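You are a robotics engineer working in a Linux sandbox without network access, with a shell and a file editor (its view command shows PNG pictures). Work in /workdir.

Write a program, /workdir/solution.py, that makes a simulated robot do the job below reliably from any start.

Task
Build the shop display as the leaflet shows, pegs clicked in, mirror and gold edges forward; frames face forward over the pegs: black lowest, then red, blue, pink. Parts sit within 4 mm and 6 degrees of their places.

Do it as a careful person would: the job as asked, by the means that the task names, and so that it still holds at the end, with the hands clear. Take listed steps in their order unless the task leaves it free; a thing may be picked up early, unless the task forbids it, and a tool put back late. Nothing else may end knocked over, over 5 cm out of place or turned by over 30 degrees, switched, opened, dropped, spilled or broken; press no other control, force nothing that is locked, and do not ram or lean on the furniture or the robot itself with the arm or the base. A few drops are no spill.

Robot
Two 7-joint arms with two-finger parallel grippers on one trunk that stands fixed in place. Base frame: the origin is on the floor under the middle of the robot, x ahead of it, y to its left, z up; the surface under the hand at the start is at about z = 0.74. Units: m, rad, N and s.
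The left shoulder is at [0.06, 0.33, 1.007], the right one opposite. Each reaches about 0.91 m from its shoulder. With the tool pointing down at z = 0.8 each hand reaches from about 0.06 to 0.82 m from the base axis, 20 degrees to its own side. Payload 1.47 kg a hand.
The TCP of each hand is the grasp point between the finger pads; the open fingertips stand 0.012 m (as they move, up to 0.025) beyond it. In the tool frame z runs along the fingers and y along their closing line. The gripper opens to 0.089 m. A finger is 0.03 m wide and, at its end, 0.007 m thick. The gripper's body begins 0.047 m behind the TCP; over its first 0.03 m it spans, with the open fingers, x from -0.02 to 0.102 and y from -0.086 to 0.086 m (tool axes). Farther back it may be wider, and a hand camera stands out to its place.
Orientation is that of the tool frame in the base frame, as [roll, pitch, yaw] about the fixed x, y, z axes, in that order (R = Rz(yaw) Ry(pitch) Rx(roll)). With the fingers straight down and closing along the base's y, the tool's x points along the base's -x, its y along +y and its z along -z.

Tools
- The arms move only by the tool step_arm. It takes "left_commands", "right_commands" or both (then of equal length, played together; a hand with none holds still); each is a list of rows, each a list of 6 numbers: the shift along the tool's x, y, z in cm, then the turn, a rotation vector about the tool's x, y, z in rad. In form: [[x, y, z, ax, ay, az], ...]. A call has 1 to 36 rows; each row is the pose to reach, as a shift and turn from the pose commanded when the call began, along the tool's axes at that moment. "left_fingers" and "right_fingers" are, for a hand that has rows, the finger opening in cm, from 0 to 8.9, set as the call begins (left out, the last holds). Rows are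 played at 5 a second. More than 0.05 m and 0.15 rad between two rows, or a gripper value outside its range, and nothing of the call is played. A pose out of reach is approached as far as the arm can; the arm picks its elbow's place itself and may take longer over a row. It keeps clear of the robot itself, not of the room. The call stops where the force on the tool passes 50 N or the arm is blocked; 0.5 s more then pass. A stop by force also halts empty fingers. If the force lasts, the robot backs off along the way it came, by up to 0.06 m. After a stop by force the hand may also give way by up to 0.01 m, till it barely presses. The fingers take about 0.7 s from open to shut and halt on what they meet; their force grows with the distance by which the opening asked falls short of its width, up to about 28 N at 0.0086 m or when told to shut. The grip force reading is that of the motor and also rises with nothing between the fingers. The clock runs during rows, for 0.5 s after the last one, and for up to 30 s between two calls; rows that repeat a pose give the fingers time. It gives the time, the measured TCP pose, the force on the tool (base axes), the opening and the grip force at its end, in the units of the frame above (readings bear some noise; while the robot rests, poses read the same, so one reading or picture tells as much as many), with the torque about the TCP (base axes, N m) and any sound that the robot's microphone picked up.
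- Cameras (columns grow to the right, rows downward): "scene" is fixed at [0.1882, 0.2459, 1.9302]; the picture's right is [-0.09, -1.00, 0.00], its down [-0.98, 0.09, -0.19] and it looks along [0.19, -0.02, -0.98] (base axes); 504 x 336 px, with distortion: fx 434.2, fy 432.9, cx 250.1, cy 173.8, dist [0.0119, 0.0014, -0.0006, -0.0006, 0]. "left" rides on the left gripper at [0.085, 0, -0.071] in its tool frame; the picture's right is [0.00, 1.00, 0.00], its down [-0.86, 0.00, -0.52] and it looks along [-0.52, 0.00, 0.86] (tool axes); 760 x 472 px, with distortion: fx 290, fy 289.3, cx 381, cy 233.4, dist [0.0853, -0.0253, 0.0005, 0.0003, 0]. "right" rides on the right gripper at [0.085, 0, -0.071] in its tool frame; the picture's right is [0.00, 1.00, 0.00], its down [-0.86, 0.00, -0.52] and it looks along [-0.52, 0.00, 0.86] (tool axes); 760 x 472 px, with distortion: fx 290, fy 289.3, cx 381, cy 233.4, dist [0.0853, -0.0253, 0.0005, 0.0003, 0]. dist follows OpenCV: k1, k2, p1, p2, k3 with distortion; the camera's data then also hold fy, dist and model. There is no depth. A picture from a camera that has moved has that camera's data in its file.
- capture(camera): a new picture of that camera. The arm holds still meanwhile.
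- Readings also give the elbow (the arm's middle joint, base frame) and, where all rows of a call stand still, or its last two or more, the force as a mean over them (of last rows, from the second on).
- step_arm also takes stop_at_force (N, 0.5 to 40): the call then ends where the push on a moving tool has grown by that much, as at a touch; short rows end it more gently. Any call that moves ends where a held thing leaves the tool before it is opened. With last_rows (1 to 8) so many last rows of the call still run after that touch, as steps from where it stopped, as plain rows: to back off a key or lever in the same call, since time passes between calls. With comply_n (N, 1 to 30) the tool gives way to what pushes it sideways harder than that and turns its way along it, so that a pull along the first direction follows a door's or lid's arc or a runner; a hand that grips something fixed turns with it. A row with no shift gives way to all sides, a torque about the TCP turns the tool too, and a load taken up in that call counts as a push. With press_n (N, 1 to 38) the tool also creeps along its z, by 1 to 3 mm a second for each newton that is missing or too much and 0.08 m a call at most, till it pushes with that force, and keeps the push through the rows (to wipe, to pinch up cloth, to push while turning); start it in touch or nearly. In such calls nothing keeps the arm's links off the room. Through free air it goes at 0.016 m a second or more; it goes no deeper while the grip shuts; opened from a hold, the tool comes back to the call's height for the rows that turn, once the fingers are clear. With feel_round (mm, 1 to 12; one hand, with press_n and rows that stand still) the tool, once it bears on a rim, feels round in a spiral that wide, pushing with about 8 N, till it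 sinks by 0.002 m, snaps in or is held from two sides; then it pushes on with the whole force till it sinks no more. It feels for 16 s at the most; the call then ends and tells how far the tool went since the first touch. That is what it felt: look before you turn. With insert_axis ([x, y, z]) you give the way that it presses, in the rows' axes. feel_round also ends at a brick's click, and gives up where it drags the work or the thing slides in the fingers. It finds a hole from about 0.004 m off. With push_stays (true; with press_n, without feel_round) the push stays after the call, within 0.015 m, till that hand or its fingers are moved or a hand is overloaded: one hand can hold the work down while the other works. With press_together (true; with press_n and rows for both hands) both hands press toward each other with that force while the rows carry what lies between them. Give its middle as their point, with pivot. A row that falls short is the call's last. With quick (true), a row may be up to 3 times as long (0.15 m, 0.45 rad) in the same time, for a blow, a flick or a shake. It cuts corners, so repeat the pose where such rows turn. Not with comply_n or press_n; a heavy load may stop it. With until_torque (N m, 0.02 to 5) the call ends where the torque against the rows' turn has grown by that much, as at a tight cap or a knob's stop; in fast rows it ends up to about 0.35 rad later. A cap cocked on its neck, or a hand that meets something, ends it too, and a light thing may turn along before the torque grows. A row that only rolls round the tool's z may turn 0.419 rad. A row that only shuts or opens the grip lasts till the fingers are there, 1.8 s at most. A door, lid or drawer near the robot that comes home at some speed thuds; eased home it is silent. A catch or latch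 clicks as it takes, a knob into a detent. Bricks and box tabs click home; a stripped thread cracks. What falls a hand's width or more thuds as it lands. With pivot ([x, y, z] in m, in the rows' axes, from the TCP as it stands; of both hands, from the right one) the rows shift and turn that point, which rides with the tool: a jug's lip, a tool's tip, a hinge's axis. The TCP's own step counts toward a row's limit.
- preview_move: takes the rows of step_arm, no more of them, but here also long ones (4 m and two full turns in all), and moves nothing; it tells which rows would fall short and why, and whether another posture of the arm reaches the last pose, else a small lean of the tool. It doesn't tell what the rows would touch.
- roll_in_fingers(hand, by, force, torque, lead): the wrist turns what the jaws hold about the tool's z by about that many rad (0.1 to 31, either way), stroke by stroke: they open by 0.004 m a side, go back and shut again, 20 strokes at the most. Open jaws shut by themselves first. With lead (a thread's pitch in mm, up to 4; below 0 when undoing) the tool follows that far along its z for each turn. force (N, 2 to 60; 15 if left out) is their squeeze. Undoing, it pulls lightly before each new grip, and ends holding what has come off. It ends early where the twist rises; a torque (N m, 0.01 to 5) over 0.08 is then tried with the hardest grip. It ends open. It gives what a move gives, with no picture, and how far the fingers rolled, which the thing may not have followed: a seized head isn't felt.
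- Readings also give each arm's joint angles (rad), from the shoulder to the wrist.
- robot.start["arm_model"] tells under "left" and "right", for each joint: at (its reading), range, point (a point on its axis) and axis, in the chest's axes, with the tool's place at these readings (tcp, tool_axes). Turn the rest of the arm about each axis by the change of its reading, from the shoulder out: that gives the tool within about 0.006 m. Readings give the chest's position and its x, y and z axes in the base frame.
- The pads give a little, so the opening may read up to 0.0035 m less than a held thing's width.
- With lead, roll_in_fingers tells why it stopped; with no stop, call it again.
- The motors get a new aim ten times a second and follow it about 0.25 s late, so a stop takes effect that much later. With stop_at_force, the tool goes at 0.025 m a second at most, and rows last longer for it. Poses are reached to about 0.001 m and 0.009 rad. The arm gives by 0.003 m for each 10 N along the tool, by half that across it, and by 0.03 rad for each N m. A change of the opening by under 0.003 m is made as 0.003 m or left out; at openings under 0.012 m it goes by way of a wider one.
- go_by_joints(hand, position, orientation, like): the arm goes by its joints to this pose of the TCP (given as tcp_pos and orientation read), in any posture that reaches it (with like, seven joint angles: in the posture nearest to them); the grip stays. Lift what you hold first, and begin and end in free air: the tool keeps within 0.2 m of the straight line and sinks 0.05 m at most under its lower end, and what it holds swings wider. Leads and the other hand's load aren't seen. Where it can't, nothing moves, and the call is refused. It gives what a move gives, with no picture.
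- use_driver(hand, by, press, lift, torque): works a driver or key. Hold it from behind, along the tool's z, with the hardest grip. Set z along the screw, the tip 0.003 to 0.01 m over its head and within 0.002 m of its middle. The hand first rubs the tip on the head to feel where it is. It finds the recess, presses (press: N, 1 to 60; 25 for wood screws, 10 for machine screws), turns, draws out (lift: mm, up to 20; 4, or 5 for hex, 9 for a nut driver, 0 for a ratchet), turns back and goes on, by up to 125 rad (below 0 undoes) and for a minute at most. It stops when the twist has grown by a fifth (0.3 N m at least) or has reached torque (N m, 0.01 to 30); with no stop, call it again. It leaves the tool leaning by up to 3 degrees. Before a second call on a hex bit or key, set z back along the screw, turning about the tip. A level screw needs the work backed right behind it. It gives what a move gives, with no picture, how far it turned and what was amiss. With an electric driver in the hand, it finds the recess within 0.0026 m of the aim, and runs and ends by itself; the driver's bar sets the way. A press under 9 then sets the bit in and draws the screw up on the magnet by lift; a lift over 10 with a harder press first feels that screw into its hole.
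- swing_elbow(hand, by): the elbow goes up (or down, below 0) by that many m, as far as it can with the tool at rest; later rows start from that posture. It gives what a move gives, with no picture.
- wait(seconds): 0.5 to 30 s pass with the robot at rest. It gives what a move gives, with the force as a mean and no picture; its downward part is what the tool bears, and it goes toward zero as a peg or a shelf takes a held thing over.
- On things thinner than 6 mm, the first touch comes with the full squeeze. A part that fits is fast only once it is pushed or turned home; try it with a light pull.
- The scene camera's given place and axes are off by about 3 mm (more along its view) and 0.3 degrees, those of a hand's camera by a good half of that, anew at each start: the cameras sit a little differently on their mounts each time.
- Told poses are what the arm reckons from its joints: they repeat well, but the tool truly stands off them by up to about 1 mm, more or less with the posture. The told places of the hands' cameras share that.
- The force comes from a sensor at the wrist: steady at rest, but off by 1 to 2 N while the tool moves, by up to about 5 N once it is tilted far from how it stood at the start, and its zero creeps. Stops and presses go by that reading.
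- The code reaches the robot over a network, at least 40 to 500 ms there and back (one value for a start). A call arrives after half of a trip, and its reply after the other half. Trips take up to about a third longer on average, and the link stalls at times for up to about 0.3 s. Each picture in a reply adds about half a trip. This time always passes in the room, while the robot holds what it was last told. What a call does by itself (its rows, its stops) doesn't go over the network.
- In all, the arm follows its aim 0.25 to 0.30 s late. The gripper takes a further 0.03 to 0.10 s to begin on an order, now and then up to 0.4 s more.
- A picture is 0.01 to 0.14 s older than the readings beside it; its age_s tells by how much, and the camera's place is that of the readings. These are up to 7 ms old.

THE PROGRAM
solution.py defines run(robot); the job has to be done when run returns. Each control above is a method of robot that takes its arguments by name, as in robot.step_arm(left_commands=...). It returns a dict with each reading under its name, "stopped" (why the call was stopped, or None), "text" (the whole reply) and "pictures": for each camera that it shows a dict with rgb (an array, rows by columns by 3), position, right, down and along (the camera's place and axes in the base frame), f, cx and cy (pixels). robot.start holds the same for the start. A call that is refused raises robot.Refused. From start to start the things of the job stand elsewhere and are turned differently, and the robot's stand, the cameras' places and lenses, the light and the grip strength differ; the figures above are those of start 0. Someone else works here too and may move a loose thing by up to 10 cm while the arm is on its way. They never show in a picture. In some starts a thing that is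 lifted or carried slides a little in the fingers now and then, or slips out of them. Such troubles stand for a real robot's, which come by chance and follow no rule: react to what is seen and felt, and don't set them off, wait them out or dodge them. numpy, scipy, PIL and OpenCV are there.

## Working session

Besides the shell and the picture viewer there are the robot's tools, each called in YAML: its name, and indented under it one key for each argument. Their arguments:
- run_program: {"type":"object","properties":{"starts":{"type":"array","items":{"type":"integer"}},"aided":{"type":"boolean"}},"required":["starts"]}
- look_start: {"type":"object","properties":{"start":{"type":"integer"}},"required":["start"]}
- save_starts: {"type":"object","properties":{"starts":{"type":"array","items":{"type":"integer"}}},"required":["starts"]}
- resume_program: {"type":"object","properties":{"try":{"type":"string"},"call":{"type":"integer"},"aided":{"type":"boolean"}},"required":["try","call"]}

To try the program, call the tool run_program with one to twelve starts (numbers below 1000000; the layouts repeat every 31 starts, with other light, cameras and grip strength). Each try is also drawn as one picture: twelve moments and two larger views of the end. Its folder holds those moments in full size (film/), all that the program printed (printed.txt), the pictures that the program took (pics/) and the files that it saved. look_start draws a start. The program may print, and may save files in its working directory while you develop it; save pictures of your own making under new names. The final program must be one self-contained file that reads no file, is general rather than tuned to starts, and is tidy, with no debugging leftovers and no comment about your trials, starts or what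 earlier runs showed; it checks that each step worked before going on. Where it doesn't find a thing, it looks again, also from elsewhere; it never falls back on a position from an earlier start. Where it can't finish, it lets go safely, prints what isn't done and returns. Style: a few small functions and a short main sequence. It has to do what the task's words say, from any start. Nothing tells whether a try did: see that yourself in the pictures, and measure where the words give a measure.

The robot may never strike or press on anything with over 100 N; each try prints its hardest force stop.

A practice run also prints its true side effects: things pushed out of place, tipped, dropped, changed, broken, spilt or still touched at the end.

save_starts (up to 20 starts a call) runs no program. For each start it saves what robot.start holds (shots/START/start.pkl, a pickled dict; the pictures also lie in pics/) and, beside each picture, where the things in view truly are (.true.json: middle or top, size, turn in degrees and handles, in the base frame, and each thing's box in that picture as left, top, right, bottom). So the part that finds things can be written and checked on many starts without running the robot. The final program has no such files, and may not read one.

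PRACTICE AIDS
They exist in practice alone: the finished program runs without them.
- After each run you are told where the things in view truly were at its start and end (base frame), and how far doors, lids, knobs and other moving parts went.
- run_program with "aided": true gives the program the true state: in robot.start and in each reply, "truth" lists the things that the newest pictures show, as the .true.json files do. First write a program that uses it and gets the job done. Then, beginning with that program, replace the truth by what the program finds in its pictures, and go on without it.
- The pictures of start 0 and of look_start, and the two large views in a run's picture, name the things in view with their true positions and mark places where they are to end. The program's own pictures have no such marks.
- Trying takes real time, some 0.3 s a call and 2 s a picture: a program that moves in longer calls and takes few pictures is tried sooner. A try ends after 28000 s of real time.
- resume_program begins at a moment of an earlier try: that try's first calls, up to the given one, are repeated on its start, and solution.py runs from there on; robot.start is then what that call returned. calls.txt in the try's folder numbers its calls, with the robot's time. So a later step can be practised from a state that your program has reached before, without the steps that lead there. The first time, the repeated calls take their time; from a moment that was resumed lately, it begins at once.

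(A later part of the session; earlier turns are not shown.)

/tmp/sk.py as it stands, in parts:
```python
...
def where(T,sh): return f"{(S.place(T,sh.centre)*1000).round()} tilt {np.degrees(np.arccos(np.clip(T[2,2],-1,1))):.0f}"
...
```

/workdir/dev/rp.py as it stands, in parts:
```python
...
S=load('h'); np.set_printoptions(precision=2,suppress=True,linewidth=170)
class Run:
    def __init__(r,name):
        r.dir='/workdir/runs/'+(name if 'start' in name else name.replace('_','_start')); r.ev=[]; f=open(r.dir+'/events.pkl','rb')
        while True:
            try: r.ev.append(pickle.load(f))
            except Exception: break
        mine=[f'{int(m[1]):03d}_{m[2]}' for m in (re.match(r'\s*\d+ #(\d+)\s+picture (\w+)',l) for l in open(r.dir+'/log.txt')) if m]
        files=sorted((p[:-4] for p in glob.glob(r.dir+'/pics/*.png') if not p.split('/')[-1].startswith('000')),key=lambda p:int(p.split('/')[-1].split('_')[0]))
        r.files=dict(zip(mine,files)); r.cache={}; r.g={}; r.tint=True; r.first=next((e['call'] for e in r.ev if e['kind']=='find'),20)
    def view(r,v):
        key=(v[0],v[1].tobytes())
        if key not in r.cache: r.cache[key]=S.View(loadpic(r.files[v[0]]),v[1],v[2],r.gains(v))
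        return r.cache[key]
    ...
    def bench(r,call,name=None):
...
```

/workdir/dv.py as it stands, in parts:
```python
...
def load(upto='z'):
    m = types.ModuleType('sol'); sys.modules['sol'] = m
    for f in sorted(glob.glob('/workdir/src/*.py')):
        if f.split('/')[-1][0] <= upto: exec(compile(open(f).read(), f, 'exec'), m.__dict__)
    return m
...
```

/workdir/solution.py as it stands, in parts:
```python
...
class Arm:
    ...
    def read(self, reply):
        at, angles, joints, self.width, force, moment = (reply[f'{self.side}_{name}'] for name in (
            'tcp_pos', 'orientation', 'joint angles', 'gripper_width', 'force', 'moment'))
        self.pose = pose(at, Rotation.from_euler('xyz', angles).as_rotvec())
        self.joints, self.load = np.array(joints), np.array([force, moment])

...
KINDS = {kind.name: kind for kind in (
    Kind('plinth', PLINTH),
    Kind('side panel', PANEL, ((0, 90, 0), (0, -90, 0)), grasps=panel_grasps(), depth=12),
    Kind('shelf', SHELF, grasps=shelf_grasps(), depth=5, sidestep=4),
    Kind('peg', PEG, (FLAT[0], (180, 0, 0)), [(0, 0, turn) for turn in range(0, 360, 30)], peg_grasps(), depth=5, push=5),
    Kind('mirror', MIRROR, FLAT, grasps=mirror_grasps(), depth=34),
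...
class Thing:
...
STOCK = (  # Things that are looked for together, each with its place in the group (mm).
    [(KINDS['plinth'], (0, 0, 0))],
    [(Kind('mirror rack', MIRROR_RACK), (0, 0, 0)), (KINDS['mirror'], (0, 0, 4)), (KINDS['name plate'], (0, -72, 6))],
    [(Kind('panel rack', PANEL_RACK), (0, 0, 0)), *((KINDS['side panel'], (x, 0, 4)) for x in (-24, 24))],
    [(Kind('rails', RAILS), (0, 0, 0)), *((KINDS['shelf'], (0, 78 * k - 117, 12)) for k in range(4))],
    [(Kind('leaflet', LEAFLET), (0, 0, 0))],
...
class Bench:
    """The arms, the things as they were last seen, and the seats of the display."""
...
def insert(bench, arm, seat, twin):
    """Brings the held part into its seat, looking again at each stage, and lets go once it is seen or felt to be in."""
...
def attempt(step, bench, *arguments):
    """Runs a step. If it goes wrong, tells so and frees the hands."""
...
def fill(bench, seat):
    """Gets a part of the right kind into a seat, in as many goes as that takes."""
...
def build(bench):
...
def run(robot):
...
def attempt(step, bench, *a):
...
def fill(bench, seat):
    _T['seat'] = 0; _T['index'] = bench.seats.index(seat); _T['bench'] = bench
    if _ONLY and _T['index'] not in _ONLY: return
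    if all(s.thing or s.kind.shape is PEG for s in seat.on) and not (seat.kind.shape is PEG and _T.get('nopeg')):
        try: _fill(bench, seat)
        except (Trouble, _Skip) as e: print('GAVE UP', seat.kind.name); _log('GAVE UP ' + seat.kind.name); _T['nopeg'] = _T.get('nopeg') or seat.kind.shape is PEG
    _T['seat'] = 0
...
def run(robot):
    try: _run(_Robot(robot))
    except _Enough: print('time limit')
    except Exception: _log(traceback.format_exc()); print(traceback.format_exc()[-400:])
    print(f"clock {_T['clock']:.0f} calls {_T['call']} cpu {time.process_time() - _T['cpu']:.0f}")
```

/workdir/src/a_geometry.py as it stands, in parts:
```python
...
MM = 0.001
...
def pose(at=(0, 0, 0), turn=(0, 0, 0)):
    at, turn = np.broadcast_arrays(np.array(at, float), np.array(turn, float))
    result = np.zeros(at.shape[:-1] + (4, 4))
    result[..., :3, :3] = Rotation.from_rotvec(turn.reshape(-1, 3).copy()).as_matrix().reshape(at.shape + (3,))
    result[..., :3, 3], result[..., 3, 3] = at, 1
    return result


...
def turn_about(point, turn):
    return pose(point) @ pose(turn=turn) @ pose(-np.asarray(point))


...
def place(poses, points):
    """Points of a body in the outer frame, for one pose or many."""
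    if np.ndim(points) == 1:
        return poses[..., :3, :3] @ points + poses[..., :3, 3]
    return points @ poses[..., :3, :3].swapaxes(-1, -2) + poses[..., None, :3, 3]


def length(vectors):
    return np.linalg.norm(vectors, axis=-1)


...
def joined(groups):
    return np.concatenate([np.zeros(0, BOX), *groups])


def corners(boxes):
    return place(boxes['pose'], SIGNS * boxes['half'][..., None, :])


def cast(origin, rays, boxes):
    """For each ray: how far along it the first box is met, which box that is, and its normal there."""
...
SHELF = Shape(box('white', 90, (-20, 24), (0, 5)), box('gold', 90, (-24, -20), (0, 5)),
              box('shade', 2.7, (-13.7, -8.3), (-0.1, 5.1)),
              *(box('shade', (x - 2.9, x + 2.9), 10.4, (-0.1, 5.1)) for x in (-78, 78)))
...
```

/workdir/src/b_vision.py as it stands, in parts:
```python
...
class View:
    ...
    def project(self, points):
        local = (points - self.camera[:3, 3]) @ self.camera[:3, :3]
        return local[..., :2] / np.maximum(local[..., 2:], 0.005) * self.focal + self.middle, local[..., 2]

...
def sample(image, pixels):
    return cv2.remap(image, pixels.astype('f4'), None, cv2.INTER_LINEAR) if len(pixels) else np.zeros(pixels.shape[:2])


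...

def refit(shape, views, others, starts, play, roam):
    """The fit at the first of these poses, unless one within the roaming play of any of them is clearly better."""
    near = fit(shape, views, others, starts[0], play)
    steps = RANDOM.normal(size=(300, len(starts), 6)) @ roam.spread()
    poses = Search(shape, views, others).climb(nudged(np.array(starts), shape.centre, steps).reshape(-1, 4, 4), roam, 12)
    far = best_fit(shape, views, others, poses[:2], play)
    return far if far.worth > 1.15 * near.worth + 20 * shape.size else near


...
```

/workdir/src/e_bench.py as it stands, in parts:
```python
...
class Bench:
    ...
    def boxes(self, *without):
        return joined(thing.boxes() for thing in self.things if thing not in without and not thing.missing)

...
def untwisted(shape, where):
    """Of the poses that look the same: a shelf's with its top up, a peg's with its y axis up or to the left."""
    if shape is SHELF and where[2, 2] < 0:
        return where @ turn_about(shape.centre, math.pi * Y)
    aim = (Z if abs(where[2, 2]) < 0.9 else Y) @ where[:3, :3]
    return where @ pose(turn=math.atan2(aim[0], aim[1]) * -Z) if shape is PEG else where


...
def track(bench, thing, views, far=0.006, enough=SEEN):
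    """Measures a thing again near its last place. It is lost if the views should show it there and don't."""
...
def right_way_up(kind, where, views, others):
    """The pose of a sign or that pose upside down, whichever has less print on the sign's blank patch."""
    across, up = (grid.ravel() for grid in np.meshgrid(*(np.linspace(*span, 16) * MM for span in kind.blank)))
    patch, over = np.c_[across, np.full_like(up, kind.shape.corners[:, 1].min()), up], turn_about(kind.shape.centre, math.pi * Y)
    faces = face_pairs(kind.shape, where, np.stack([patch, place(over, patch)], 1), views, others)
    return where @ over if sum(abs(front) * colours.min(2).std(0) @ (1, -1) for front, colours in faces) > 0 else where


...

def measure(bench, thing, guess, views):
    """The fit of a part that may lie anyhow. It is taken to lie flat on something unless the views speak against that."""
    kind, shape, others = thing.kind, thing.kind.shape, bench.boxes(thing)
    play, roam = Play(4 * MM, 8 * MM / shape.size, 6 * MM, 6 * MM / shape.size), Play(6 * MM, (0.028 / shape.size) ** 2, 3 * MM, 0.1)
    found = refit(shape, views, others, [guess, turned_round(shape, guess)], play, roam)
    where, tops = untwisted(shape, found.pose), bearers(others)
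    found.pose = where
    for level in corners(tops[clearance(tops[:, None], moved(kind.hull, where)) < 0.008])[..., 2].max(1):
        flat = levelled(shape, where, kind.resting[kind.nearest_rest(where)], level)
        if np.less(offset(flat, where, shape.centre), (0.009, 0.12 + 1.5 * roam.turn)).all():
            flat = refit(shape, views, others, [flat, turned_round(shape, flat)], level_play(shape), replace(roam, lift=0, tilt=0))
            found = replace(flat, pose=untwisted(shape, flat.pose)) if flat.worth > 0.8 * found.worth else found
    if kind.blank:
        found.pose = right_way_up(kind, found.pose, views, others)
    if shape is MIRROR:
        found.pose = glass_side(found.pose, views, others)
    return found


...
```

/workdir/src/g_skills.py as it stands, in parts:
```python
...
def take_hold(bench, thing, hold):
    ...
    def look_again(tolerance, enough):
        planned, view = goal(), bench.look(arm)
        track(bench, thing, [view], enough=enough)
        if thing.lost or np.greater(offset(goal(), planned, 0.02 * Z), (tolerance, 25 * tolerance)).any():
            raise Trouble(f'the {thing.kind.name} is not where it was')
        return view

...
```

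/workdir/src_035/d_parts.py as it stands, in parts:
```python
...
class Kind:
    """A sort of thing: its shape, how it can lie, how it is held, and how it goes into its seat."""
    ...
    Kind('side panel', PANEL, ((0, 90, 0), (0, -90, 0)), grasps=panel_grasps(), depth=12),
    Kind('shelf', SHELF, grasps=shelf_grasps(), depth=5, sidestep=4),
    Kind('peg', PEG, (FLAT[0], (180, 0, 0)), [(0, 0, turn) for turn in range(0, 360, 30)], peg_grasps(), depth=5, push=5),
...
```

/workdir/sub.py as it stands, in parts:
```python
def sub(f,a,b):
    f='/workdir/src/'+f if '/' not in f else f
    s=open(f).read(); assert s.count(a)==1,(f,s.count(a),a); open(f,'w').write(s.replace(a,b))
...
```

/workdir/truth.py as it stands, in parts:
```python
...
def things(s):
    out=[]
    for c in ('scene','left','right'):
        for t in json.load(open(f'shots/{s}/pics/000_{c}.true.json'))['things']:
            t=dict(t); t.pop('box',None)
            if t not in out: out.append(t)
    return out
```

```bash
cd /workdir; cat > /tmp/e1.py <<'EOF'
from sub import sub
sub('src/e_bench.py','''    """Of the poses that look the same: a shelf's with its top up, a peg's with its y axis up or to the left."""
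    if shape is SHELF and where[2, 2] < 0:
        return where @ turn_about(shape.centre, math.pi * Y)
''','''    """Of the poses of a peg that look the same, the one with its y axis up or to the left."""
''')
sub('src/e_bench.py','''def measure(bench, thing, guess, views):
    """The fit of a part that may lie anyhow. It is taken to lie flat on something unless the views speak against that."""
    kind, shape, others = thing.kind, thing.kind.shape, bench.boxes(thing)
''','''def shelf_side(where, view, others):
    """The pose of a shelf or that pose turned over, going by the bevel that widens its slots on the underside."""
    eye, step, widths = view.camera[:3, 3], 0.2, []
    top = (eye - where[:3, 3]) @ where[:3, 2] > 0
    for x in (-78, 78):
        lines = np.array([[(x + step * k, y, 5 * top) for k in range(-40, 41)] for y in range(-6, 7, 3)])
        points = place(where, lines * MM)
        pixels, free = view.project(points)[0], cast(eye, points.reshape(-1, 3) - eye, joined([others, view.robot_boxes]))[0] > 0.98
        grey, coarse = sample(view.rgb, pixels).mean((0, 2)), step / length(pixels[2, 41] - pixels[2, 40])
        darker, lighter = sorted((grey[:12].mean(), grey[-12:].mean()))
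        if free.all() and sample(view.valid, pixels).all() and coarse < 0.45 and darker > 0.95 * lighter:
            widths.append(step * np.sum(grey < 0.93 * darker) - 1.5 * coarse)
    wrong = widths and (np.mean(widths) > 6.6 if top else np.mean(widths) < 6.25)
    return turned_over(SHELF, where) if wrong else where


def measure(bench, thing, guess, views):
    """The fit of a part that may lie anyhow. It is taken to lie flat on something unless the views speak against that."""
    kind, shape, others = thing.kind, thing.kind.shape, bench.boxes(thing)
    if shape is SHELF and guess[2, 2] * thing.pose[2, 2] < 0:
        guess = turned_over(shape, guess)
''')
sub('src/e_bench.py','''    patch, over = np.c_[across, np.full_like(up, kind.shape.corners[:, 1].min()), up], turn_about(kind.shape.centre, math.pi * Y)
''','''    patch, over = np.c_[across, np.full_like(up, kind.shape.corners[:, 1].min()), up], turned_over(kind.shape, np.eye(4))
''')
sub('src/b_vision.py','''def refit(shape''','''def turned_over(shape, where):
    return where @ turn_about(shape.centre, math.pi * Y)


def refit(shape''')
sub('src/d_parts.py',"Kind('shelf', SHELF, grasps","Kind('shelf', SHELF, ((0, 0, 0), (0, 180, 0)), grasps")
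sub('src/g_skills.py','''        track(bench, thing, [view], enough=enough)
''','''        track(bench, thing, [view], enough=enough)
        if thing.kind.shape is SHELF and thing.fallen:
            thing.pose = shelf_side(thing.pose, view, bench.boxes(thing))
''')
EOF
PYTHONPATH=/workdir python /tmp/e1.py; cat > dev/flip2.py <<'EOF'
from rp import *
n=bad=0
for d in sorted(sum((glob.glob('/workdir/runs/'+p) for p in sys.argv[1:]),[])):
    name=d.split('/')[-1].replace('start',''); r=Run(name)
    for e in r.ev:
        if e['kind']=='refit' and len(e['boxes'])==5 and (e['boxes']['paint']==S.SHELF.boxes['paint']).all() and len(e['views'])==1:
            T=e['result']['pose']; T=T if T[2,2]>0 else S.turned_over(S.SHELF,T); v=r.view(e['views'][0])
            a=S.shelf_side(T,v,e['others'])[2,2]<0; b=S.shelf_side(S.turned_over(S.SHELF,T),v,e['others'])[2,2]>0
            n+=1; bad+=b
            if a: print('flipped',name,e['call'],b)
print(n,bad)
EOF
OMP_NUM_THREADS=1 python dev/flip2.py '035_*' '031_*'; cat dev/trace.py; cat dev/build.sh
```

```text
flipped 035_180 108 False
flipped 035_180 110 False
flipped 035_180 121 False
289 203


# ================================================================ DEV TRACE (not part of the final program)
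import pickle, time, traceback
_T = dict(call=0, clock=0.0, depth=0, truth=[], vis=0, cpu=time.process_time())
_LOG, _EV = open('log.txt', 'w', buffering=1), open('events.pkl', 'wb')
def _f(v, k=1000, d=1): return '(' + ' '.join(f'{x * k:.{d}f}' for x in np.ravel(v)) + ')'
def _log(s): _LOG.write(f"{_T['clock']:6.0f} #{_T['call']:<4d}" + ' ' * _T['depth'] + s + '\n')
_NAMES = {'plinth': 'plinth', 'side panel': 'side panel', 'shelf': 'shelf', 'peg': 'peg', 'mirror': 'mirror panel', 'header': 'header', 'name plate': 'name plate'}
def _truth(thing):
    key = 'frame' if 'frame' in thing.kind.name else _NAMES.get(thing.kind.name)
    c = [t for t in _T['truth'] if key and key in t.get('name', '') and 'centre' in t]
    if not c or thing.pose is None: return ''
    mine = place(thing.pose, np.array([0, 2.5, 23.3]) * MM) if key == 'frame' else thing.centre()
    t = min(c, key=lambda t: length(mine - t['centre']))
    return f" | est-true {_f(mine - t['centre'])} yaw {t.get('yaw')} tilt {t.get('tilt')}"
def _where(T):
    return f"{_f(T[:3, 3], d=0)} yaw {math.degrees(math.atan2(T[1, 0], T[0, 0])):.1f} tilt {math.degrees(math.acos(np.clip(T[2, 2], -1, 1))):.1f}"
def _show(a):
    if isinstance(a, Thing): return a.kind.name + '@' + ('?' if a.pose is None else _f(a.centre(), d=0))
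    if isinstance(a, Seat): return f'seat {a.kind.name} {_f(a.at[:3, 3], d=0)}'
    if isinstance(a, Arm): return a.side
    if isinstance(a, Kind): return a.name
    if isinstance(a, Hold): return f"{a.arm.side} grasp at{_f(a.grasp['at'], d=0)} z{_f(a.grasp['entry'][:3, 2], 1, 2)} x{_f(a.grasp['entry'][:3, 0], 1, 2)} w{a.grasp['width'] * 1000:.0f}" + ' lean' * bool(np.abs(a.grasp['entry'] - a.grasp['tool']).max() > 1e-6)
    if isinstance(a, Plan): return f'plan {a.cost:.1f} ' + ' > '.join(_show(h) for h in (a.first, a.second) if h) + ('' if a.spot is None else ' spot ' + _where(a.spot))
    if isinstance(a, np.ndarray) and a.shape == (4, 4): return _where(a)
    if isinstance(a, (float, int, bool, np.bool_)): return f'{a:.3g}'
    return ''
def _state(bench): return [(t.kind.name, t.pose, t.lost, t.fallen, next((k for k, s in enumerate(bench.seats) if s.thing is t), None)) for t in bench.things]
def _wrap(name, owner=None):
    f = getattr(owner, name) if owner else globals()[name]
    def g(*a, **k):
        _log(name + ' ' + ' '.join(filter(None, map(_show, a)))); _T['depth'] += 1; t0 = time.process_time()
        if name in ('bring', 'prepare', 'seek', 'inspect'):
            b = a[0]; pickle.dump(dict(kind='state', name=name, call=_T['call'], things=_state(b), outline=b.outline, arms=[(x.aim, x.joints, x.width, x.mount, x.gains) for x in b.arms]), _EV)
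        try:
            r = f(*a, **k)
            extra = ''
            if name == 'track': extra = _where(a[1].pose) + _truth(a[1])
            if name == 'track_held': extra = _where(a[1].held.pose) + _truth(a[1].held)
            if name == 'sits_right': extra = _where(a[2].pose) + _truth(a[2])
            if name in ('measure', 'search_round'): extra = f'{r.share:.2f} ' + _where(r.pose) + _truth(Thing(a[1].kind, r.pose))
            if name == 'survey':
                for t in a[0].things: _log(f'  {t.kind.name} {_where(t.pose)} {"LOST" * bool(t.lost)}')
            if name in ('best_plan', 'choose_site', 'plan_aside'): extra = f'cpu {time.process_time() - t0:.1f}'
            if _show(r) or extra: _log('= ' + _show(r) + ' ' + extra)
            return r
        except Trouble as e:
            if not getattr(e, 'told', 0): _log('TROUBLE ' + str(e)); e.told = 1
            raise
        finally: _T['depth'] -= 1
    setattr(owner, name, g) if owner else globals().__setitem__(name, g)
for _n in _WRAP.split():
    if _n in globals(): _wrap(_n)
_wrap('straighten', Arm); _wrap('move', Bench); _wrap('feel_round', Arm); _wrap('bear', Arm); _wrap('park', Bench)
_misfit = misfit
def misfit(thing, where):
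    r = _misfit(thing, where); k = offset(thing.pose, where @ thing.kind.twins, thing.kind.shape.centre)[1].argmin(); d = inverse(where) @ thing.pose @ inverse(thing.kind.twins[k])
    _log(f'misfit {r:.2f} {_f(place(d, thing.kind.shape.centre) - thing.kind.shape.centre)} {_f(turn_of(d), 57.3)}'); return r
_vinit = View.__init__
def _view(self, picture, *a): _vinit(self, picture, *a); self.file = picture.get('file')
View.__init__ = _view
_shape_of, _SHAPES = shape_of, {}
def shape_of(*seats):
    r = _shape_of(*seats); _SHAPES[id(r)] = [next(k for k, s in enumerate(leaflet_seats()) if s.kind is seat.kind and np.allclose(s.at, seat.at)) for seat in seats]; return r
def _names(shape): return _SHAPES.get(id(shape)) or next((k.name for k in KINDS.values() if k.shape is shape), '')
def _vision(name):
    f = globals()[name]
    def g(shape, views, others, *a, **k):
        _T['vis'] += 1; t0 = time.process_time()
        try: r = f(shape, views, others, *a, **k)
        finally: _T['vis'] -= 1
        if not _T['vis']:
            s = a[0] if name == 'fit' else None if name == 'find' else a[0][0]
            _log(f'{name} share {r.share:.2f} of {r.expected}' + ('' if name == 'find' else f' moved {_f(place(r.pose, shape.centre) - place(s, shape.centre))} {_f(turn_of(r.pose @ inverse(s)), 57.3)}') + f' cpu {time.process_time() - t0:.1f}')
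            pickle.dump(dict(kind=name, call=_T['call'], names=_names(shape), boxes=shape.boxes, views=[(v.file, v.camera, v.robot_boxes, v.gains) for v in views], others=others,
                             args=[vars(x) if isinstance(x, Play) else None if callable(x) else x for x in a], result=vars(r), truth=_T['truth']), _EV); _EV.flush()
        return r
    globals()[name] = g
for _n in ('fit', 'refit', 'find'): _vision(_n)
class _Enough(BaseException): pass
class _Skip(Exception): pass
_fill, _attempt = fill, attempt
def attempt(step, bench, *a):
    if _T.get('seat', 0) >= 7 and step is bring: raise _Skip
    if _T.get('all', 0) >= 16: raise _Enough
    def counted(*a):
        try: step(*a)
        except Trouble as e:
            if not any(w in str(e) for w in ('not where it was', 'slipped', 'no room', 'get at the shelf')): _T['seat'] = _T.get('seat', 0) + 1; _T['all'] = _T.get('all', 0) + 1
            raise
    _attempt(counted, bench, *a)
def fill(bench, seat):
    _T['seat'] = 0; _T['index'] = bench.seats.index(seat); _T['bench'] = bench
    if _ONLY and _T['index'] not in _ONLY: return
    if all(s.thing or s.kind.shape is PEG for s in seat.on) and not (seat.kind.shape is PEG and _T.get('nopeg')):
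        try: _fill(bench, seat)
        except (Trouble, _Skip) as e: print('GAVE UP', seat.kind.name); _log('GAVE UP ' + seat.kind.name); _T['nopeg'] = _T.get('nopeg') or seat.kind.shape is PEG
    _T['seat'] = 0
_follow, _DICE = Arm.follow, np.random.default_rng()
def _to_gap(arm, path):
    b, t, n = _T['bench'], arm.held, 1500
    side = np.sign(place(inverse(b.plinth.pose), t.origin[:3, 3])[0])
    at = _DICE.uniform((0.108, -0.06, 0.04), (0.125, 0.08, 0.2), (n, 3)) * (side, 1, 1)
    if 'frame' in t.kind.name: at = _DICE.uniform((0.05, -0.06, 0.06), (0.125, 0.06, 0.25), (n, 3)) * (side, 1, 1)
    turn = pose(turn=np.outer(_DICE.normal(size=n) * 0.5, b.plinth.pose[:3, 1])) @ pose(turn=np.outer(_DICE.uniform(0, 6.3, n), Z)) @ pose(turn=turn_of(t.pose))
    P = pose(place(b.plinth.pose, at)) @ turn @ pose(-t.kind.shape.centre); tools = P @ inverse(arm.grip); q, ok = arm.chain.solve(tools)
    ok &= (clearance(arm.bodies(q), b.obstacles(arm)) > 0.008) & (np.abs(P[:, :3, 0] @ b.plinth.pose[:3, 1]) > 0.93)
    for k, in cheapest(np.where(ok, at[:, 2] + strain(q) / 50, np.inf), 4):
        r = arm.route(tools[k], b.obstacles(arm))
        if r is not None: return r
    return path[:max(2, int(len(path) * _DICE.uniform(0.1, 0.95)))]
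if _DROPS == [-1]: _DROPS = [int(k) for k in _DICE.choice(np.arange(1, 18), 2, replace=False)]
_LIFT = {k: _DICE.random() < 0.3 for k in _DROPS}
def _drop(arm):
    _DROPS.remove(_T['index']); _log('FORCED DROP ' + _where(arm.held.pose)); print('forced drop', arm.held.kind.name)
    thing, arm.held = arm.held, None; arm.set_fingers(arm.width + 0.02); arm.robot.wait(seconds=1)
    thing.fallen, thing.lost, thing.pose = True, True, lowered(thing); arm.set_fingers(0.03)
    raise Trouble(f'the {thing.kind.name} slipped out of the fingers')
def _due(arm): return arm.held and _T.get('index') in _DROPS and arm.held.kind is leaflet_seats()[_T['index']].kind
_pick = pick
def pick(bench, thing, hold):
    _pick(bench, thing, hold)
    if _due(hold.arm) and _LIFT[_T['index']]: _drop(hold.arm)
def _dropping(arm, path, opening):
    if _due(arm) and len(path) > 7:
        _follow(arm, path[:max(2, int(len(path) * _DICE.uniform(0.05, 0.95)))], opening); _drop(arm)
    return _follow(arm, path, opening)
Arm.follow = _dropping
_inspect = inspect
def inspect(bench):
    if all(s.thing for s in bench.seats): _inspect(bench)
class _Robot:
    def __init__(self, robot): self._r = robot
    def __getattr__(self, name):
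        f = getattr(self._r, name)
        if name in ('start', 'Refused'): return f
        def g(**k):
            if _T['clock'] > _LIMIT: raise _Enough
            r = f(**k); _T['call'] += 1; _T['clock'] = r.get('clock', _T['clock'])
            if name == 'capture':
                r['pictures'][k['camera']]['file'] = f"{_T['call']:03d}_{k['camera']}"; _T['truth'] = r.get('truth') or []; _log('picture ' + k['camera'])
            else:
                s = k.get('hand') or ('left' if 'left_commands' in k else 'right')
                opt = ' '.join(f'{a.split("_")[-1] if "fing" in a else a}={np.round(b, 1)}' for a, b in k.items() if 'commands' not in a and a not in ('insert_axis', 'hand', 'position', 'orientation', 'like'))
                heard = ' '.join(l for l in r['text'].split('\n') if "reach" in l or l.split(":")[0] not in r or l.startswith('stopped') and r['stopped'])
                _log(f"{name[:4]} {s[0]} n={len(k.get(s + '_commands', ()))} {opt} -> {_f(r[s + '_tcp_pos'])} F{_f(r[s + '_force'], 1)}{' M' + _f(r[s + '_moment'], 1, 2) if r['stopped'] else ''}{' SNAP' * ('snap' in r['text'])} w{r[s + '_gripper_width'] * 1000:.1f} {heard[:230]}" + (' q' + _f(r[s + '_joint angles'], 1, 2) if len(k.get(s + '_commands', ())) > 6 and 'stop_at_force' not in k else ''))
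            return r
        return g
_run = run
def run(robot):
    try: _run(_Robot(robot))
    except _Enough: print('time limit')
    except Exception: _log(traceback.format_exc()); print(traceback.format_exc()[-400:])
    print(f"clock {_T['clock']:.0f} calls {_T['call']} cpu {time.process_time() - _T['cpu']:.0f}")
#!/bin/bash
# build.sh [limit]  -> dev build ; build.sh final -> final build
cd /workdir
if [ "$1" = final ]; then cat src/*.py > solution.py; else
{ cat src/*.py; echo; echo "_LIMIT, _ONLY, _DROPS = ${1:-2500}, [$2], [$3]"; echo "_WRAP = '$(cat dev/wrap.txt)'"; cat dev/trace.py; } > solution.py; fi
python -m py_compile solution.py && wc -l solution.py
```

```bash
cd /workdir; cat src/c_arms.py; sed -n 92,100p runs/035_start180/calls.txt | cut -c1-150
```

```text
# ---------------------------------------------------------------- the arms

CURVE = np.array([[math.comb(5, k) * t ** k * (1 - t) ** (5 - k) for k in range(6)] for t in np.linspace(0, 1, 49)])


class Trouble(Exception):
    """A step has not worked."""


class NoWay(Trouble):
    """A hand can't get to a pose."""


class Chain:
    """The joints of one arm: where they put the tool, and which angles reach a pose."""
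    EASY = np.array([1.1, -0.3, -0.7, 2.0, 0, 1.3, 0])
    PULL = np.array([0, 0.15, 0.08, 0, 0.05, 0, 0])

    def __init__(self, model, chest):
        self.zero = np.array(model['at'])
        self.points, self.axes = place(chest, np.array(model['point'])), unit(model['axis'] @ chest[:3, :3].T)
        self.tool = chest @ pose(model['tcp'], turn_of(np.transpose(model['tool_axes'])))
        self.low, self.high = np.transpose(model['range']) + [[0.15], [-0.15]]
        self.low[3], self.low[6], self.high[6] = 0.5, self.low[6] + 0.07, self.high[6] - 0.07
        self.twists = np.zeros((7, 1, 4, 4))
        self.twists[:, 0, :3] = np.dstack([np.cross(np.eye(3), self.axes[:, None]), np.cross(self.points, self.axes)])

    def forward(self, joints):
        """The tool's pose, and a point and the axis of each joint."""
        angles = (joints - self.zero).T[..., None, None]
        turns = np.eye(4) + np.sin(angles) * self.twists + (1 - np.cos(angles)) * (self.twists @ self.twists)
        frames = np.stack(list(itertools.accumulate(turns, np.matmul)), 1)
        points, axes = (np.einsum('njab,jb->nja', frames[..., :3, :3], v) for v in (self.points, self.axes))
        return frames[:, -1] @ self.tool, points + frames[..., :3, 3], axes

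    def solve(self, tools, near=None):
        """Angles with the elbow up, and whether they reach each pose with room left in all joints."""
        joints = np.broadcast_to(self.EASY if near is None else near, (len(tools), 7)).copy()
        for stage in range(24):
            now, points, axes = self.forward(joints)
            errors = np.c_[(tools - now)[:, :3, 3], 0.3 * (tools - now)[:, :3, 2]]
            slopes = np.dstack([np.cross(axes, now[:, None, :3, 3] - points), 0.3 * np.cross(axes, now[:, None, :3, 2])])
            drift = self.PULL * (self.EASY - joints) * (near is None and stage < 16)
            left = errors[..., None] - slopes.swapaxes(1, 2) @ drift[..., None]
            steps = (slopes @ np.linalg.solve(slopes.swapaxes(1, 2) @ slopes + 4e-4 * np.eye(6), left))[..., 0] + drift
            steps /= np.maximum(1, np.abs(steps).max(1, keepdims=True) / 0.5)
            joints = np.clip(joints + steps, self.low, self.high)
        roll = np.arctan2((np.cross(now[:, :3, 0], tools[:, :3, 0]) * axes[:, 6]).sum(1), (now * tools)[:, :3, 0].sum(1))
        joints[:, 6] = (joints[:, 6] + roll + math.pi) % (2 * math.pi) - math.pi
        return joints, (length(errors) < 1.5 * MM) & (np.abs(joints[:, 6]) < self.high[6])

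    def track(self, joints, tools):
        """The angles that the robot gets to along a path, as it turns its joints by the least amounts."""
        trail = []
        for tool in tools:
            for _ in range(3):
                (now,), (points,), (axes,) = self.forward(joints[None])
                slopes = np.c_[np.cross(axes, now[:3, 3] - points), axes]
                error = np.r_[(tool - now)[:3, 3], turn_of(tool @ inverse(now))]
                joints = joints + slopes @ np.linalg.solve(slopes.T @ slopes + 1e-5 * np.eye(6), error)
            trail.append(joints)
        return np.array(trail)

    def overrun(self, trail, tools):
        """How much the joints fail these poses, and come nearer to the ends of their ranges than is safe or than at first."""
        beyond, missed = np.maximum(self.low - trail, trail - self.high) - 0.05, offset(self.forward(trail)[0], tools)[0] - MM
        return np.maximum(0, beyond - np.maximum(0, beyond[0] + 0.02)).max() + np.maximum(0, missed).sum()

    def links(self, joints, first=1):
        """Cubes along the arm from the elbow to the gripper, or from the upper arm on."""
        tools, points, _ = self.forward(joints)
        forearm = np.linspace(points[:, 3], points[:, 4], 5)
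        centres = np.stack([points[:, [1, 3]].mean(1), *forearm, place(tools, -0.25 * Z), place(tools, -0.19 * Z)], 1)
        cubes = np.tile(joined(box('white', half, half, half) for half in (60, 65, 60, 55, 50, 52, 45, 40)), (len(joints), 1))
        cubes['pose'][..., :3, 3] = centres
        return cubes[:, first:]


def strain(joints, bend=0.5):
    """A cost for a nearly stretched arm, and for a wrist that is less bent than this or near the end of its turn."""
    return np.maximum(0, np.c_[1 - joints[:, 3], bend - joints[:, 5], np.abs(joints[:, 6]) - 2.5]) @ (4, 3 * bend, 3)


def straight(start, end, step):
    turn = turn_of(inverse(start) @ end)
    count = math.ceil(max(length((end - start)[:3, 3]) / step, length(turn) / min(0.12, 4 * step), 1))
    shares = np.linspace(0, 1, count + 1)[1:, None]
    return pose(shares * (end - start)[:3, 3]) @ start @ pose(turn=shares * turn)


def offset(a, b, point=np.zeros(3)):
    """How far a point of a body lies apart in two poses, and the angle between them."""
    return length(place(a, point) - place(b, point)), length(turn_of(inverse(a) @ b))


class Arm:
    """One arm with its gripper and camera. Rows count from the commanded pose, which is kept as its aim."""
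    GIVE = np.array([0.2, 0.2, 0.45]) * MM  # For each newton along the tool's axes.

    def __init__(self, robot, side):
        self.robot, self.side, self.sign = robot, side, 1 if side == 'left' else -1
        start, picture = robot.start, robot.start['pictures'][side]
        self.chain = Chain(start['arm_model'][side], pose_of(*start['chest axes'], start['chest position']))
        self.read(start)
        self.aim, self.idle, self.gains, self.held, self.grip, self.clicks = self.pose, self.load, np.ones(3), None, None, 0
        self.mount = inverse(self.pose) @ pose_of(*(picture[key] for key in ('right', 'down', 'along', 'position')))

    def read(self, reply):
        at, angles, joints, self.width, force, moment = (reply[f'{self.side}_{name}'] for name in (
            'tcp_pos', 'orientation', 'joint angles', 'gripper_width', 'force', 'moment'))
        self.pose = pose(at, Rotation.from_euler('xyz', angles).as_rotvec())
        self.joints, self.load = np.array(joints), np.array([force, moment])

    def rest(self):
        """Where the hand waits: out of the way or, with a load, high over the bench. Its wrist turns no more than need be."""
        tool = pointing_down(0.45, 0.36 * self.sign, 1.2) if self.held else pointing_down(0.3, 0.62 * self.sign, 1.12)
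        return self.chain.forward(np.c_[self.chain.solve(tool[None])[0][:, :6], np.clip(self.joints[6], -2.4, 2.4)])[0][0]

    def parked(self):
        return offset(self.aim, self.rest())[0] < 0.02

    def hand(self):
        """The gripper and what it holds, in the tool frame."""
        load = [moved(self.held.kind.shape.boxes, self.grip)] if self.held else []
        return joined([gripper(self.width), *load])

    def bodies(self, joints):
        return np.hstack([moved(self.hand(), self.chain.forward(joints)[0]), self.chain.links(joints)])

    def boxes(self):
        return joined([moved(self.hand(), self.pose), self.chain.links(self.joints[None], 0)[0]])

    def astray(self):
        """How far the arm has worked itself from the posture that its moves are planned with; too far from 1 on."""
        elbows = self.chain.forward(np.r_[self.chain.solve(self.aim[None])[0], [self.joints]])[1][:, 3]
        return max(length(elbows[0] - elbows[1]) / 0.13, np.abs(self.joints[[0, 2]]).max() - 1.2)

    def straighten(self, obstacles):
        """Goes back to the planned posture with the hand where it is, if there is room for that."""
        (joints,), (reached,) = self.chain.solve(self.aim[None])
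        if reached and clearance(self.bodies(np.linspace(self.joints, joints, 12)), obstacles, 0.07).min() > 0.06:
            angles = Rotation.from_matrix(self.aim[:3, :3]).as_euler('xyz').tolist()
            with contextlib.suppress(self.robot.Refused):
                self.heed(self.robot.go_by_joints(hand=self.side, position=self.aim[:3, 3].tolist(), orientation=angles, like=joints.tolist()))
                self.settle()

    def play(self, poses, opening=None, **options):
        """Goes through the poses, and tells whether it was stopped short."""
        if opening is not None:
            options[f'{self.side}_fingers'] = 100 * np.clip(opening, 0, 0.089)
        for rows in np.array_split(poses, math.ceil(len(poses) / 36)):
            steps = inverse(self.aim) @ rows
            options[f'{self.side}_commands'] = np.c_[100 * steps[:, :3, 3], turn_of(steps)].tolist()
            try:
                reply = self.robot.step_arm(**options)
            except self.robot.Refused as refusal:
                raise NoWay(f'the {self.side} arm refused: {refusal}') from None
            self.read(reply)
            stopped, nearest = reply['stopped'] or 'out of reach' in reply['text'], rows[offset(rows, self.pose)[0].argmin()]
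            on_line = pose((self.pose - nearest)[:3, 3]) @ nearest
            self.aim = on_line if "row's line" in reply['text'] else self.pose if stopped else rows[-1]
            self.heed(reply)
            if stopped:
                return True
        return False

    def heed(self, reply):
        """Counts clicks and keeps up with the held thing. Raises Trouble if that has slipped out."""
        self.clicks += 'snap' in reply['text']
        self.read(self.robot.wait(seconds=1) if 'left the tool' in reply['text'] else reply)
        if self.held:
            thing, thing.pose = self.held, self.pose @ self.grip
            if self.width < 1.5 * MM:
                self.held, thing.fallen, thing.lost, thing.pose = None, True, True, lowered(thing)
                self.set_fingers(0.03)
                raise Trouble(f'the {thing.kind.name} slipped out of the fingers')

    def settle(self):
        """In free air: takes the load as idle, and the measured pose as the aim where the two have come apart."""
        apart, angle = offset(self.pose, self.aim)
        self.idle = self.load
        self.aim = self.pose if angle > 0.012 else pose((self.pose - self.aim)[:3, 3] * (apart > 2 * MM)) @ self.aim

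    def through(self, goals, step):
        return np.concatenate([straight(a, b, step) for a, b in zip([self.aim, *goals], goals)])

    def shift(self, by, step=0.015):
        self.play(self.through([pose(by) @ self.aim], step))

    def creep(self, goals, step, force):
        """Goes slowly from goal to goal, counting from the measured pose, and tells whether it has met that force."""
        return self.play(self.through(goals @ inverse(self.pose) @ self.aim, step), stop_at_force=force)

    def follow(self, path, opening):
        """Goes along a route and tells whether it got to the end. If it didn't, it goes back a little the way it came."""
        path = np.r_[self.through(path[:1], 0.04), path[1:]]
        trail, stopped = np.r_[[self.aim], path], self.play(path, opening)
        if stopped:
            done = sum(offset(trail, self.pose) * np.array([[1], [0.3]])).argmin()
            self.play(self.through(trail[max(done - 1, 0)::-1][:4], 0.045))
        self.settle()
        return not stopped

    def set_fingers(self, opening):
        self.play(np.array([self.aim] * 2), opening)

    def bear(self, force, rounds):
        """Presses down with a force, and with none sideways, until that is reached, something clicks or gives way."""
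        clicks, axes, start = self.clicks, self.aim[:3, :3], self.pose
        for _ in range(rounds):
            excess = (self.load - self.idle)[0] - force * Z
            if length(excess) > 1.5 + 0.1 * force and self.clicks == clicks and offset(self.pose, start)[0] < 4 * MM:
                self.shift(axes @ (self.GIVE * (excess @ axes)), 0.003)

    def feel_round(self, force):
        """Presses down and feels round for the opening."""
        if not self.play(np.array([self.aim] * 5), press_n=force, feel_round=3, insert_axis=(-self.aim[2, :3]).tolist()):
            self.bear(2, 2)
            self.aim = self.pose

    def route(self, goal, obstacles):
        """Poses along a curve to the goal that keeps clear of the obstacles and within the joints' ranges, or None.

        Ever higher arches are tried first. Then the best of them is bent at random, with less and less room demanded.
        """
        if np.less(offset(self.aim, goal), (0.005, 0.03)).all():
            return goal[None]
        last, reached = self.chain.solve(goal[None])
        ends, ends_at = np.r_[[self.joints], last], np.array([self.aim, goal])
        guides, near, room = ends_at[[0, 0, 1, 1]], ends[[0, 0, 1, 1]], clearance(self.bodies(ends), obstacles)[:, None] - 2 * MM

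        def lack(joints, ease):
            path = self.chain.forward(joints)[0]
            away = np.array([sum(offset(path, end) * np.array([[1], [0.1]])) for end in ends_at])
            wanted = np.minimum(0.02 * ease, (room + 0.15 * ease * away).min(0))
            wayward = np.r_[min(0.2, *ends_at[:, 0, 3] - 0.02) - path[:, 0, 3], path[:, 2, 3] - max(1.33, *ends_at[:, 2, 3] + 0.02)]
            return np.maximum(0, np.r_[wanted - clearance(self.bodies(joints), obstacles), wayward]).sum(), away.min(0)

        heights = guides[:, 2, 3] - guides[:, 2, 3].min()
        arches = [np.outer(np.maximum(0, rise - heights), Z) for rise in (0, 0.03, 0.06, 0.1, 0.15, 0.2, 0.27)]
        least, best, checks = math.inf, None, 0
        for ease in np.linspace(1, 0.3, 150) if reached[0] else ():
            shifts = arches.pop(0) if arches else best + RANDOM.normal(size=(4, 3)) * 0.05 * (RANDOM.random((4, 1)) < 0.6)
            bends = np.c_[self.chain.solve(pose(np.clip(shifts, -0.2, 0.3)) @ guides, near)[0][:, :6], near[:, 6]]
            joints = CURVE @ np.r_[ends[:1], np.clip(bends, near - 1.2, near + 1.2), ends[1:]]
            short, away = lack(joints, ease)
            if not short and checks < 25:
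                path, checks = np.r_[self.paced(joints, away), goal[None]], checks + 1
                real = self.chain.track(self.joints, path)
                short = lack(real, 0.6 * ease)[0] + self.chain.overrun(real, path)
                if not short:
                    return path
            if short / ease < least:
                least, best = short / ease, shifts
        return None

    def paced(self, joints, away):
        """Poses along a path, as far apart as rows may be, but closer near its ends."""
        path = self.chain.forward(joints)[0]
        rows = (offset(path[:-1], path[1:]) / np.array([[0.044], [0.13]])).max(0)
        rows = np.r_[0, np.cumsum(rows * (1 + 1.5 * np.exp(-away[1:] / 0.03)))]
        marks = np.linspace(0, rows[-1], math.ceil(rows[-1]) + 2)[1:]
        return self.chain.forward(np.transpose([np.interp(marks, rows, angles) for angles in joints.T]))[0]

    def picture(self):
        return self.robot.capture(camera=self.side)['pictures'][self.side]

    def view(self, picture, tool, in_the_way=()):
        return View(picture, tool @ self.mount, joined([moved(gripper(self.width)[:-1], tool), *in_the_way]), self.gains)

    def calibrate(self, pictures):
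        """Takes the camera's colours from the green top and its true mount from the open fingers."""
        self.gains = colour_gains(pictures)
        self.mount = calibrated(self.mount, [View(picture, self.mount, joined([]), self.gains) for picture in pictures], self.width)


def raised(where, height):
    return pose(height * Z) @ where


def lowered(thing):
    """The pose of a thing if it went straight down to the bench."""
    return raised(thing.pose, TABLE - corners(thing.boxes())[..., 2].min())


def pointing_down(x, y, z, outward=0):
    return pose((x, y, z), -outward * Y) @ pose(turn=math.pi * X)


def random_turns(count, lean):
    """Turns of a tool that points down, rolled anyhow and leaning by up to about so much."""
    leans = np.clip(RANDOM.normal(size=(count, 3)) * (0.53, 0.53, 0), -1, 1) * lean
    return pose(turn=leans) @ pose(turn=np.outer(RANDOM.uniform(0, 2 * math.pi, count), Z)) @ pointing_down(0, 0, 0)
92 189.2 s step_arm
93 191.2 s step_arm
94 194.9 s step_arm
95 197.2 s step_arm
96 199.1 s wait
97 200.7 s step_arm
98 205.3 s step_arm
99 205.5 s capture
100 209.7 s step_arm
```

save_starts:
  starts: [180]

```text
shots/180: start.pkl, pics/000_scene.true.json, pics/000_right.true.json, pics/000_left.true.json
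```

```bash
cd /workdir; cat > dev/resume.py <<'EOF'
# python dev/resume.py RUN CALL NAME LAST_SEAT : dev build that goes on from a logged bench state
import sys,pickle,base64,subprocess,os
sys.path.insert(0,'/workdir/dev'); A=sys.argv[1:]; sys.argv=['x']
from rp import *
r=Run(A[0]); e=[e for e in r.ev if e['kind']=='state' and e['call']<=int(A[1]) and e['name']==A[2]][-1]
st=pickle.load(open(f"/workdir/shots/{A[0].split('_')[1]}/start.pkl",'rb'))
for p in st['pictures'].values(): p.pop('rgb')
st={k:v for k,v in st.items() if k!='truth'}
def plain(x):
    if isinstance(x,np.ndarray): return x.tolist()
    if isinstance(x,np.generic): return x.item()
    if isinstance(x,dict): return {k:plain(v) for k,v in x.items()}
    if isinstance(x,(list,tuple)): return [plain(v) for v in x]
    return x
subprocess.run(['/workdir/dev/build.sh','1850'])
open('/workdir/solution.py','a').write(f'''
_ST, _E = {plain(st)!r}, {plain(e)!r}
def _run(robot):
    cv2.setNumThreads(1)
    class R:
        start = _ST
    B = Bench(R); B.outline = np.array(_E['outline'], 'f4'); kinds = {{**KINDS, **{{k.name: k for g in STOCK for k, _ in g}}}}
    for n, p, l, f, k in _E['things']:
        B.things.append(Thing(kinds[n], np.array(p), l, f))
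        if k is not None: B.seats[k].thing = B.things[-1]
    for a, (aim, q, w, m, g) in zip(B.arms, _E['arms']):
        a.robot = robot; a.read(robot.start); a.aim = np.array(aim); a.mount = np.array(m); a.gains = np.array(g); a.idle = a.load
    for seat in B.seats[1:{A[3]}+1]: fill(B, seat)
    for a in B.arms: attempt(Bench.park, B, a)
    print([(s.kind.name, bool(s.thing), s.clicked) for s in B.seats[1:{A[3]}+1]])
''')
EOF
sleep 3; ls shots/180; OMP_NUM_THREADS=1 python dev/resume.py 035_180 97 seek 10; python -m py_compile solution.py; ls runs | tail -3
```

```text
pics
start.pkl
2427 solution.py
035_start179
035_start180
035_start185
```

resume_program:
  try: "035_start180"
  call: 97

```text
start 180: the program ran to its end; ended at 716 s after 218 calls; force stops 0; side effects: none; picture: runs/037_start180/film.png
truly, at the start (base frame, m): display plinth middle [0.563, 0.25, 0.75], turned -90.0 degrees; stepped side panel middle [0.631, 0.453, 0.819], turned 4.0 degrees; stepped side panel middle [0.634, 0.405, 0.819], turned 4.0 degrees; display shelf middle [0.39, 0.61, 0.754], turned -88.0 degrees; display frame middle [0.761, -0.011, 0.763], turned 11.0 degrees; display shelf middle [0.468, 0.612, 0.754], turned -88.0 degrees; display frame middle [0.412, -0.122, 0.763], turned -85.0 degrees; display shelf middle [0.546, 0.615, 0.754], turned -88.0 degrees; display frame middle [0.718, -0.114, 0.763], turned -105.0 degrees; display shelf middle [0.624, 0.617, 0.754], turned -88.0 degrees; display frame middle [0.492, -0.091, 0.763], turned -111.0 degrees; mirror panel middle [0.572, 0.11, 0.8], turned 2.0 degrees; header sign middle [0.78, 0.171, 0.76], turned 141.0 degrees; name plate middle [0.574, 0.038, 0.763], turned 2.0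 degrees; nose peg middle [0.398, 0.255, 0.746], turned 23.0 degrees; nose peg middle [0.474, -0.202, 0.746], turned -78.0 degrees
truly, at the end (base frame, m): display plinth middle [0.563, 0.25, 0.75], turned -90.0 degrees; stepped side panel middle [0.572, 0.172, 0.823], turned 0.0 degrees; stepped side panel middle [0.572, 0.328, 0.823], turned 0.0 degrees; display shelf middle [0.486, 0.25, 0.784], turned -90.0 degrees; display frame middle [0.761, -0.011, 0.763], turned 11.0 degrees; display shelf middle [0.536, 0.25, 0.812], turned -90.0 degrees; display frame middle [0.412, -0.122, 0.763], turned -85.0 degrees; display shelf middle [0.586, 0.25, 0.84], turned -90.0 degrees; display frame middle [0.718, -0.114, 0.763], turned -105.0 degrees; display shelf middle [0.636, 0.25, 0.868], turned -90.0 degrees; display frame middle [0.492, -0.091, 0.763], turned -111.0 degrees; mirror panel middle [0.572, 0.11, 0.8], turned 2.0 degrees; header sign middle [0.78, 0.171, 0.76], turned 141.0 degrees; name plate middle [0.574, 0.038, 0.763], turned 2.0 degrees; nose peg middle [0.475, 0.25, 0.793], turned 32.0 degrees; nose peg middle [0.575, 0.25, 0.849], turned 62.0 degrees
truly, parts that move: left temple turns from 8 (shut) to 90 (open) degrees: 8 at the start, 8 to 8 on the way, 8 at the end
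the shelf is not where it was
[('side panel', True, True), ('side panel', True, True), ('shelf', True, True), ('shelf', True, True), ('shelf', True, True), ('shelf', True, True), ('peg', True, True), ('peg', True, True), ('peg', True, True), ('peg', True, True)]
clock 716 calls 218 cpu 25
```

```bash
cd /workdir; grep -nE "TROUBLE|bring|best_plan|= plan|hand_over|take_over|put_down|SNAP" runs/037_start180/log.txt | cut -c1-220 | head -40
```

```text
42:   222 #8   bring seat shelf (0 23 98)
43:   222 #8    best_plan shelf@(650 431 760)
44:   222 #8     = plan 5.8 left grasp at(0 0 2) z(0.00 0.00 -1.00) x(1.00 0.00 0.00) w48 cpu 0.0
54:   230 #11    TROUBLE the shelf is not where it was
56:   230 #11  bring seat shelf (0 23 98)
57:   230 #11   best_plan shelf@(650 431 760)
58:   230 #11    = plan 10.3 left grasp at(-68 0 2) z(-0.00 0.00 1.00) x(-1.00 0.00 -0.00) w48 > right grasp at(0 0 2) z(-0.71 0.00 -0.71) x(-0.71 0.00 0.71) w48 cpu 0.5
79:   242 #18   hand_over plan 10.3 left grasp at(-68 0 2) z(-0.00 0.00 1.00) x(-1.00 0.00 -0.00) w48 > right grasp at(0 0 2) z(-0.71 0.00 -0.71) x(-0.71 0.00 0.71) w48
83:   248 #19    take_over left right grasp at(0 0 2) z(-0.71 0.00 -0.71) x(-0.71 0.00 0.71) w48
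109:   270 #30     TROUBLE the right hand found no way
111:   270 #30     TROUBLE the right hand found no way
173:   294 #40  bring seat shelf (0 73 126)
174:   294 #40   best_plan shelf@(624 617 754)
175:   294 #40    = plan 0.0 left grasp at(0 0 2) z(0.00 0.00 -1.00) x(-1.00 0.00 -0.00) w48 cpu 0.1
255:   328 #57  bring seat peg (0 -88 42)
256:   328 #57   best_plan peg@(371 -143 746)
257:   328 #57    = plan 16.4 left grasp at(0 0 11) z(0.00 -0.91 -0.42) x(0.00 0.42 -0.91) w13 spot (550 -148 746) yaw 165.8 tilt 90.0 cpu 1.2
273:   343 #62   put_down left (550 -148 746) yaw 165.8 tilt 90.0
291:   358 #69  bring seat peg (0 -88 42)
292:   358 #69   best_plan peg@(398 256 746)
293:   358 #69    = plan 10.5 right grasp at(0 0 -6) z(0.00 -1.00 0.00) x(0.00 0.00 1.00) w13 > left grasp at(0 0 15) z(0.00 -0.00 -1.00) x(0.71 -0.71 0.00) w13 cpu 1.1
313:   382 #76   hand_over plan 10.5 right grasp at(0 0 -6) z(0.00 -1.00 0.00) x(0.00 0.00 1.00) w13 > left grasp at(0 0 15) z(0.00 -0.00 -1.00) x(0.71 -0.71 0.00) w13
317:   387 #77    take_over right left grasp at(0 0 15) z(0.00 -0.00 -1.00) x(0.71 -0.71 0.00) w13
390:   447 #106    step l n=1  -> (475.5 249.2 827.4) F(-6.0 1.1 25.7) SNAP w0.0 
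393:   449 #107 bring seat peg (0 -38 70)
394:   449 #107  best_plan peg@(397 213 746)
395:   449 #107   = plan 10.2 right grasp at(0 0 -6) z(0.00 -1.00 0.00) x(0.00 -0.00 -1.00) w13 > left grasp at(0 0 15) z(0.00 -0.00 -1.00) x(0.71 -0.71 0.00) w13 cpu 1.2
411:   470 #114  hand_over plan 10.2 right grasp at(0 0 -6) z(0.00 -1.00 0.00) x(0.00 -0.00 -1.00) w13 > left grasp at(0 0 15) z(0.00 -0.00 -1.00) x(0.71 -0.71 0.00) w13
416:   480 #116   take_over right left grasp at(0 0 15) z(0.00 -0.00 -1.00) x(0.71 -0.71 0.00) w13
488:   538 #144    step l n=2  -> (524.8 250.3 855.2) F(-7.7 0.5 34.6) SNAP w0.0 
491:   540 #145 bring seat peg (0 12 98)
492:   540 #145  best_plan peg@(475 -201 746)
493:   540 #145   = plan 10.2 right grasp at(0 0 -6) z(0.00 -1.00 0.00) x(0.00 -0.00 -1.00) w13 > left grasp at(0 0 15) z(0.00 -0.00 -1.00) x(0.71 -0.71 0.00) w13 cpu 1.1
515:   562 #152  hand_over plan 10.2 right grasp at(0 0 -6) z(0.00 -1.00 0.00) x(0.00 -0.00 -1.00) w13 > left grasp at(0 0 15) z(0.00 -0.00 -1.00) x(0.71 -0.71 0.00) w13
520:   570 #153   take_over right left grasp at(0 0 15) z(0.00 -0.00 -1.00) x(0.71 -0.71 0.00) w13
595:   632 #183    step l n=1  -> (575.5 250.2 883.4) F(-5.8 0.5 33.7) SNAP w0.0 
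598:   634 #184 bring seat peg (0 62 126)
599:   634 #184  best_plan peg@(554 -138 746)
600:   634 #184   = plan 10.2 right grasp at(0 0 -6) z(0.00 -1.00 0.00) x(0.00 -0.00 -1.00) w13 > left grasp at(0 0 15) z(0.00 0.00 -1.00) x(1.00 0.00 0.00) w13 cpu 1.2
616:   654 #191  hand_over plan 10.2 right grasp at(0 0 -6) z(0.00 -1.00 0.00) x(0.00 -0.00 -1.00) w13 > left grasp at(0 0 15) z(0.00 0.00 -1.00) x(1.00 0.00 0.00) w13
```

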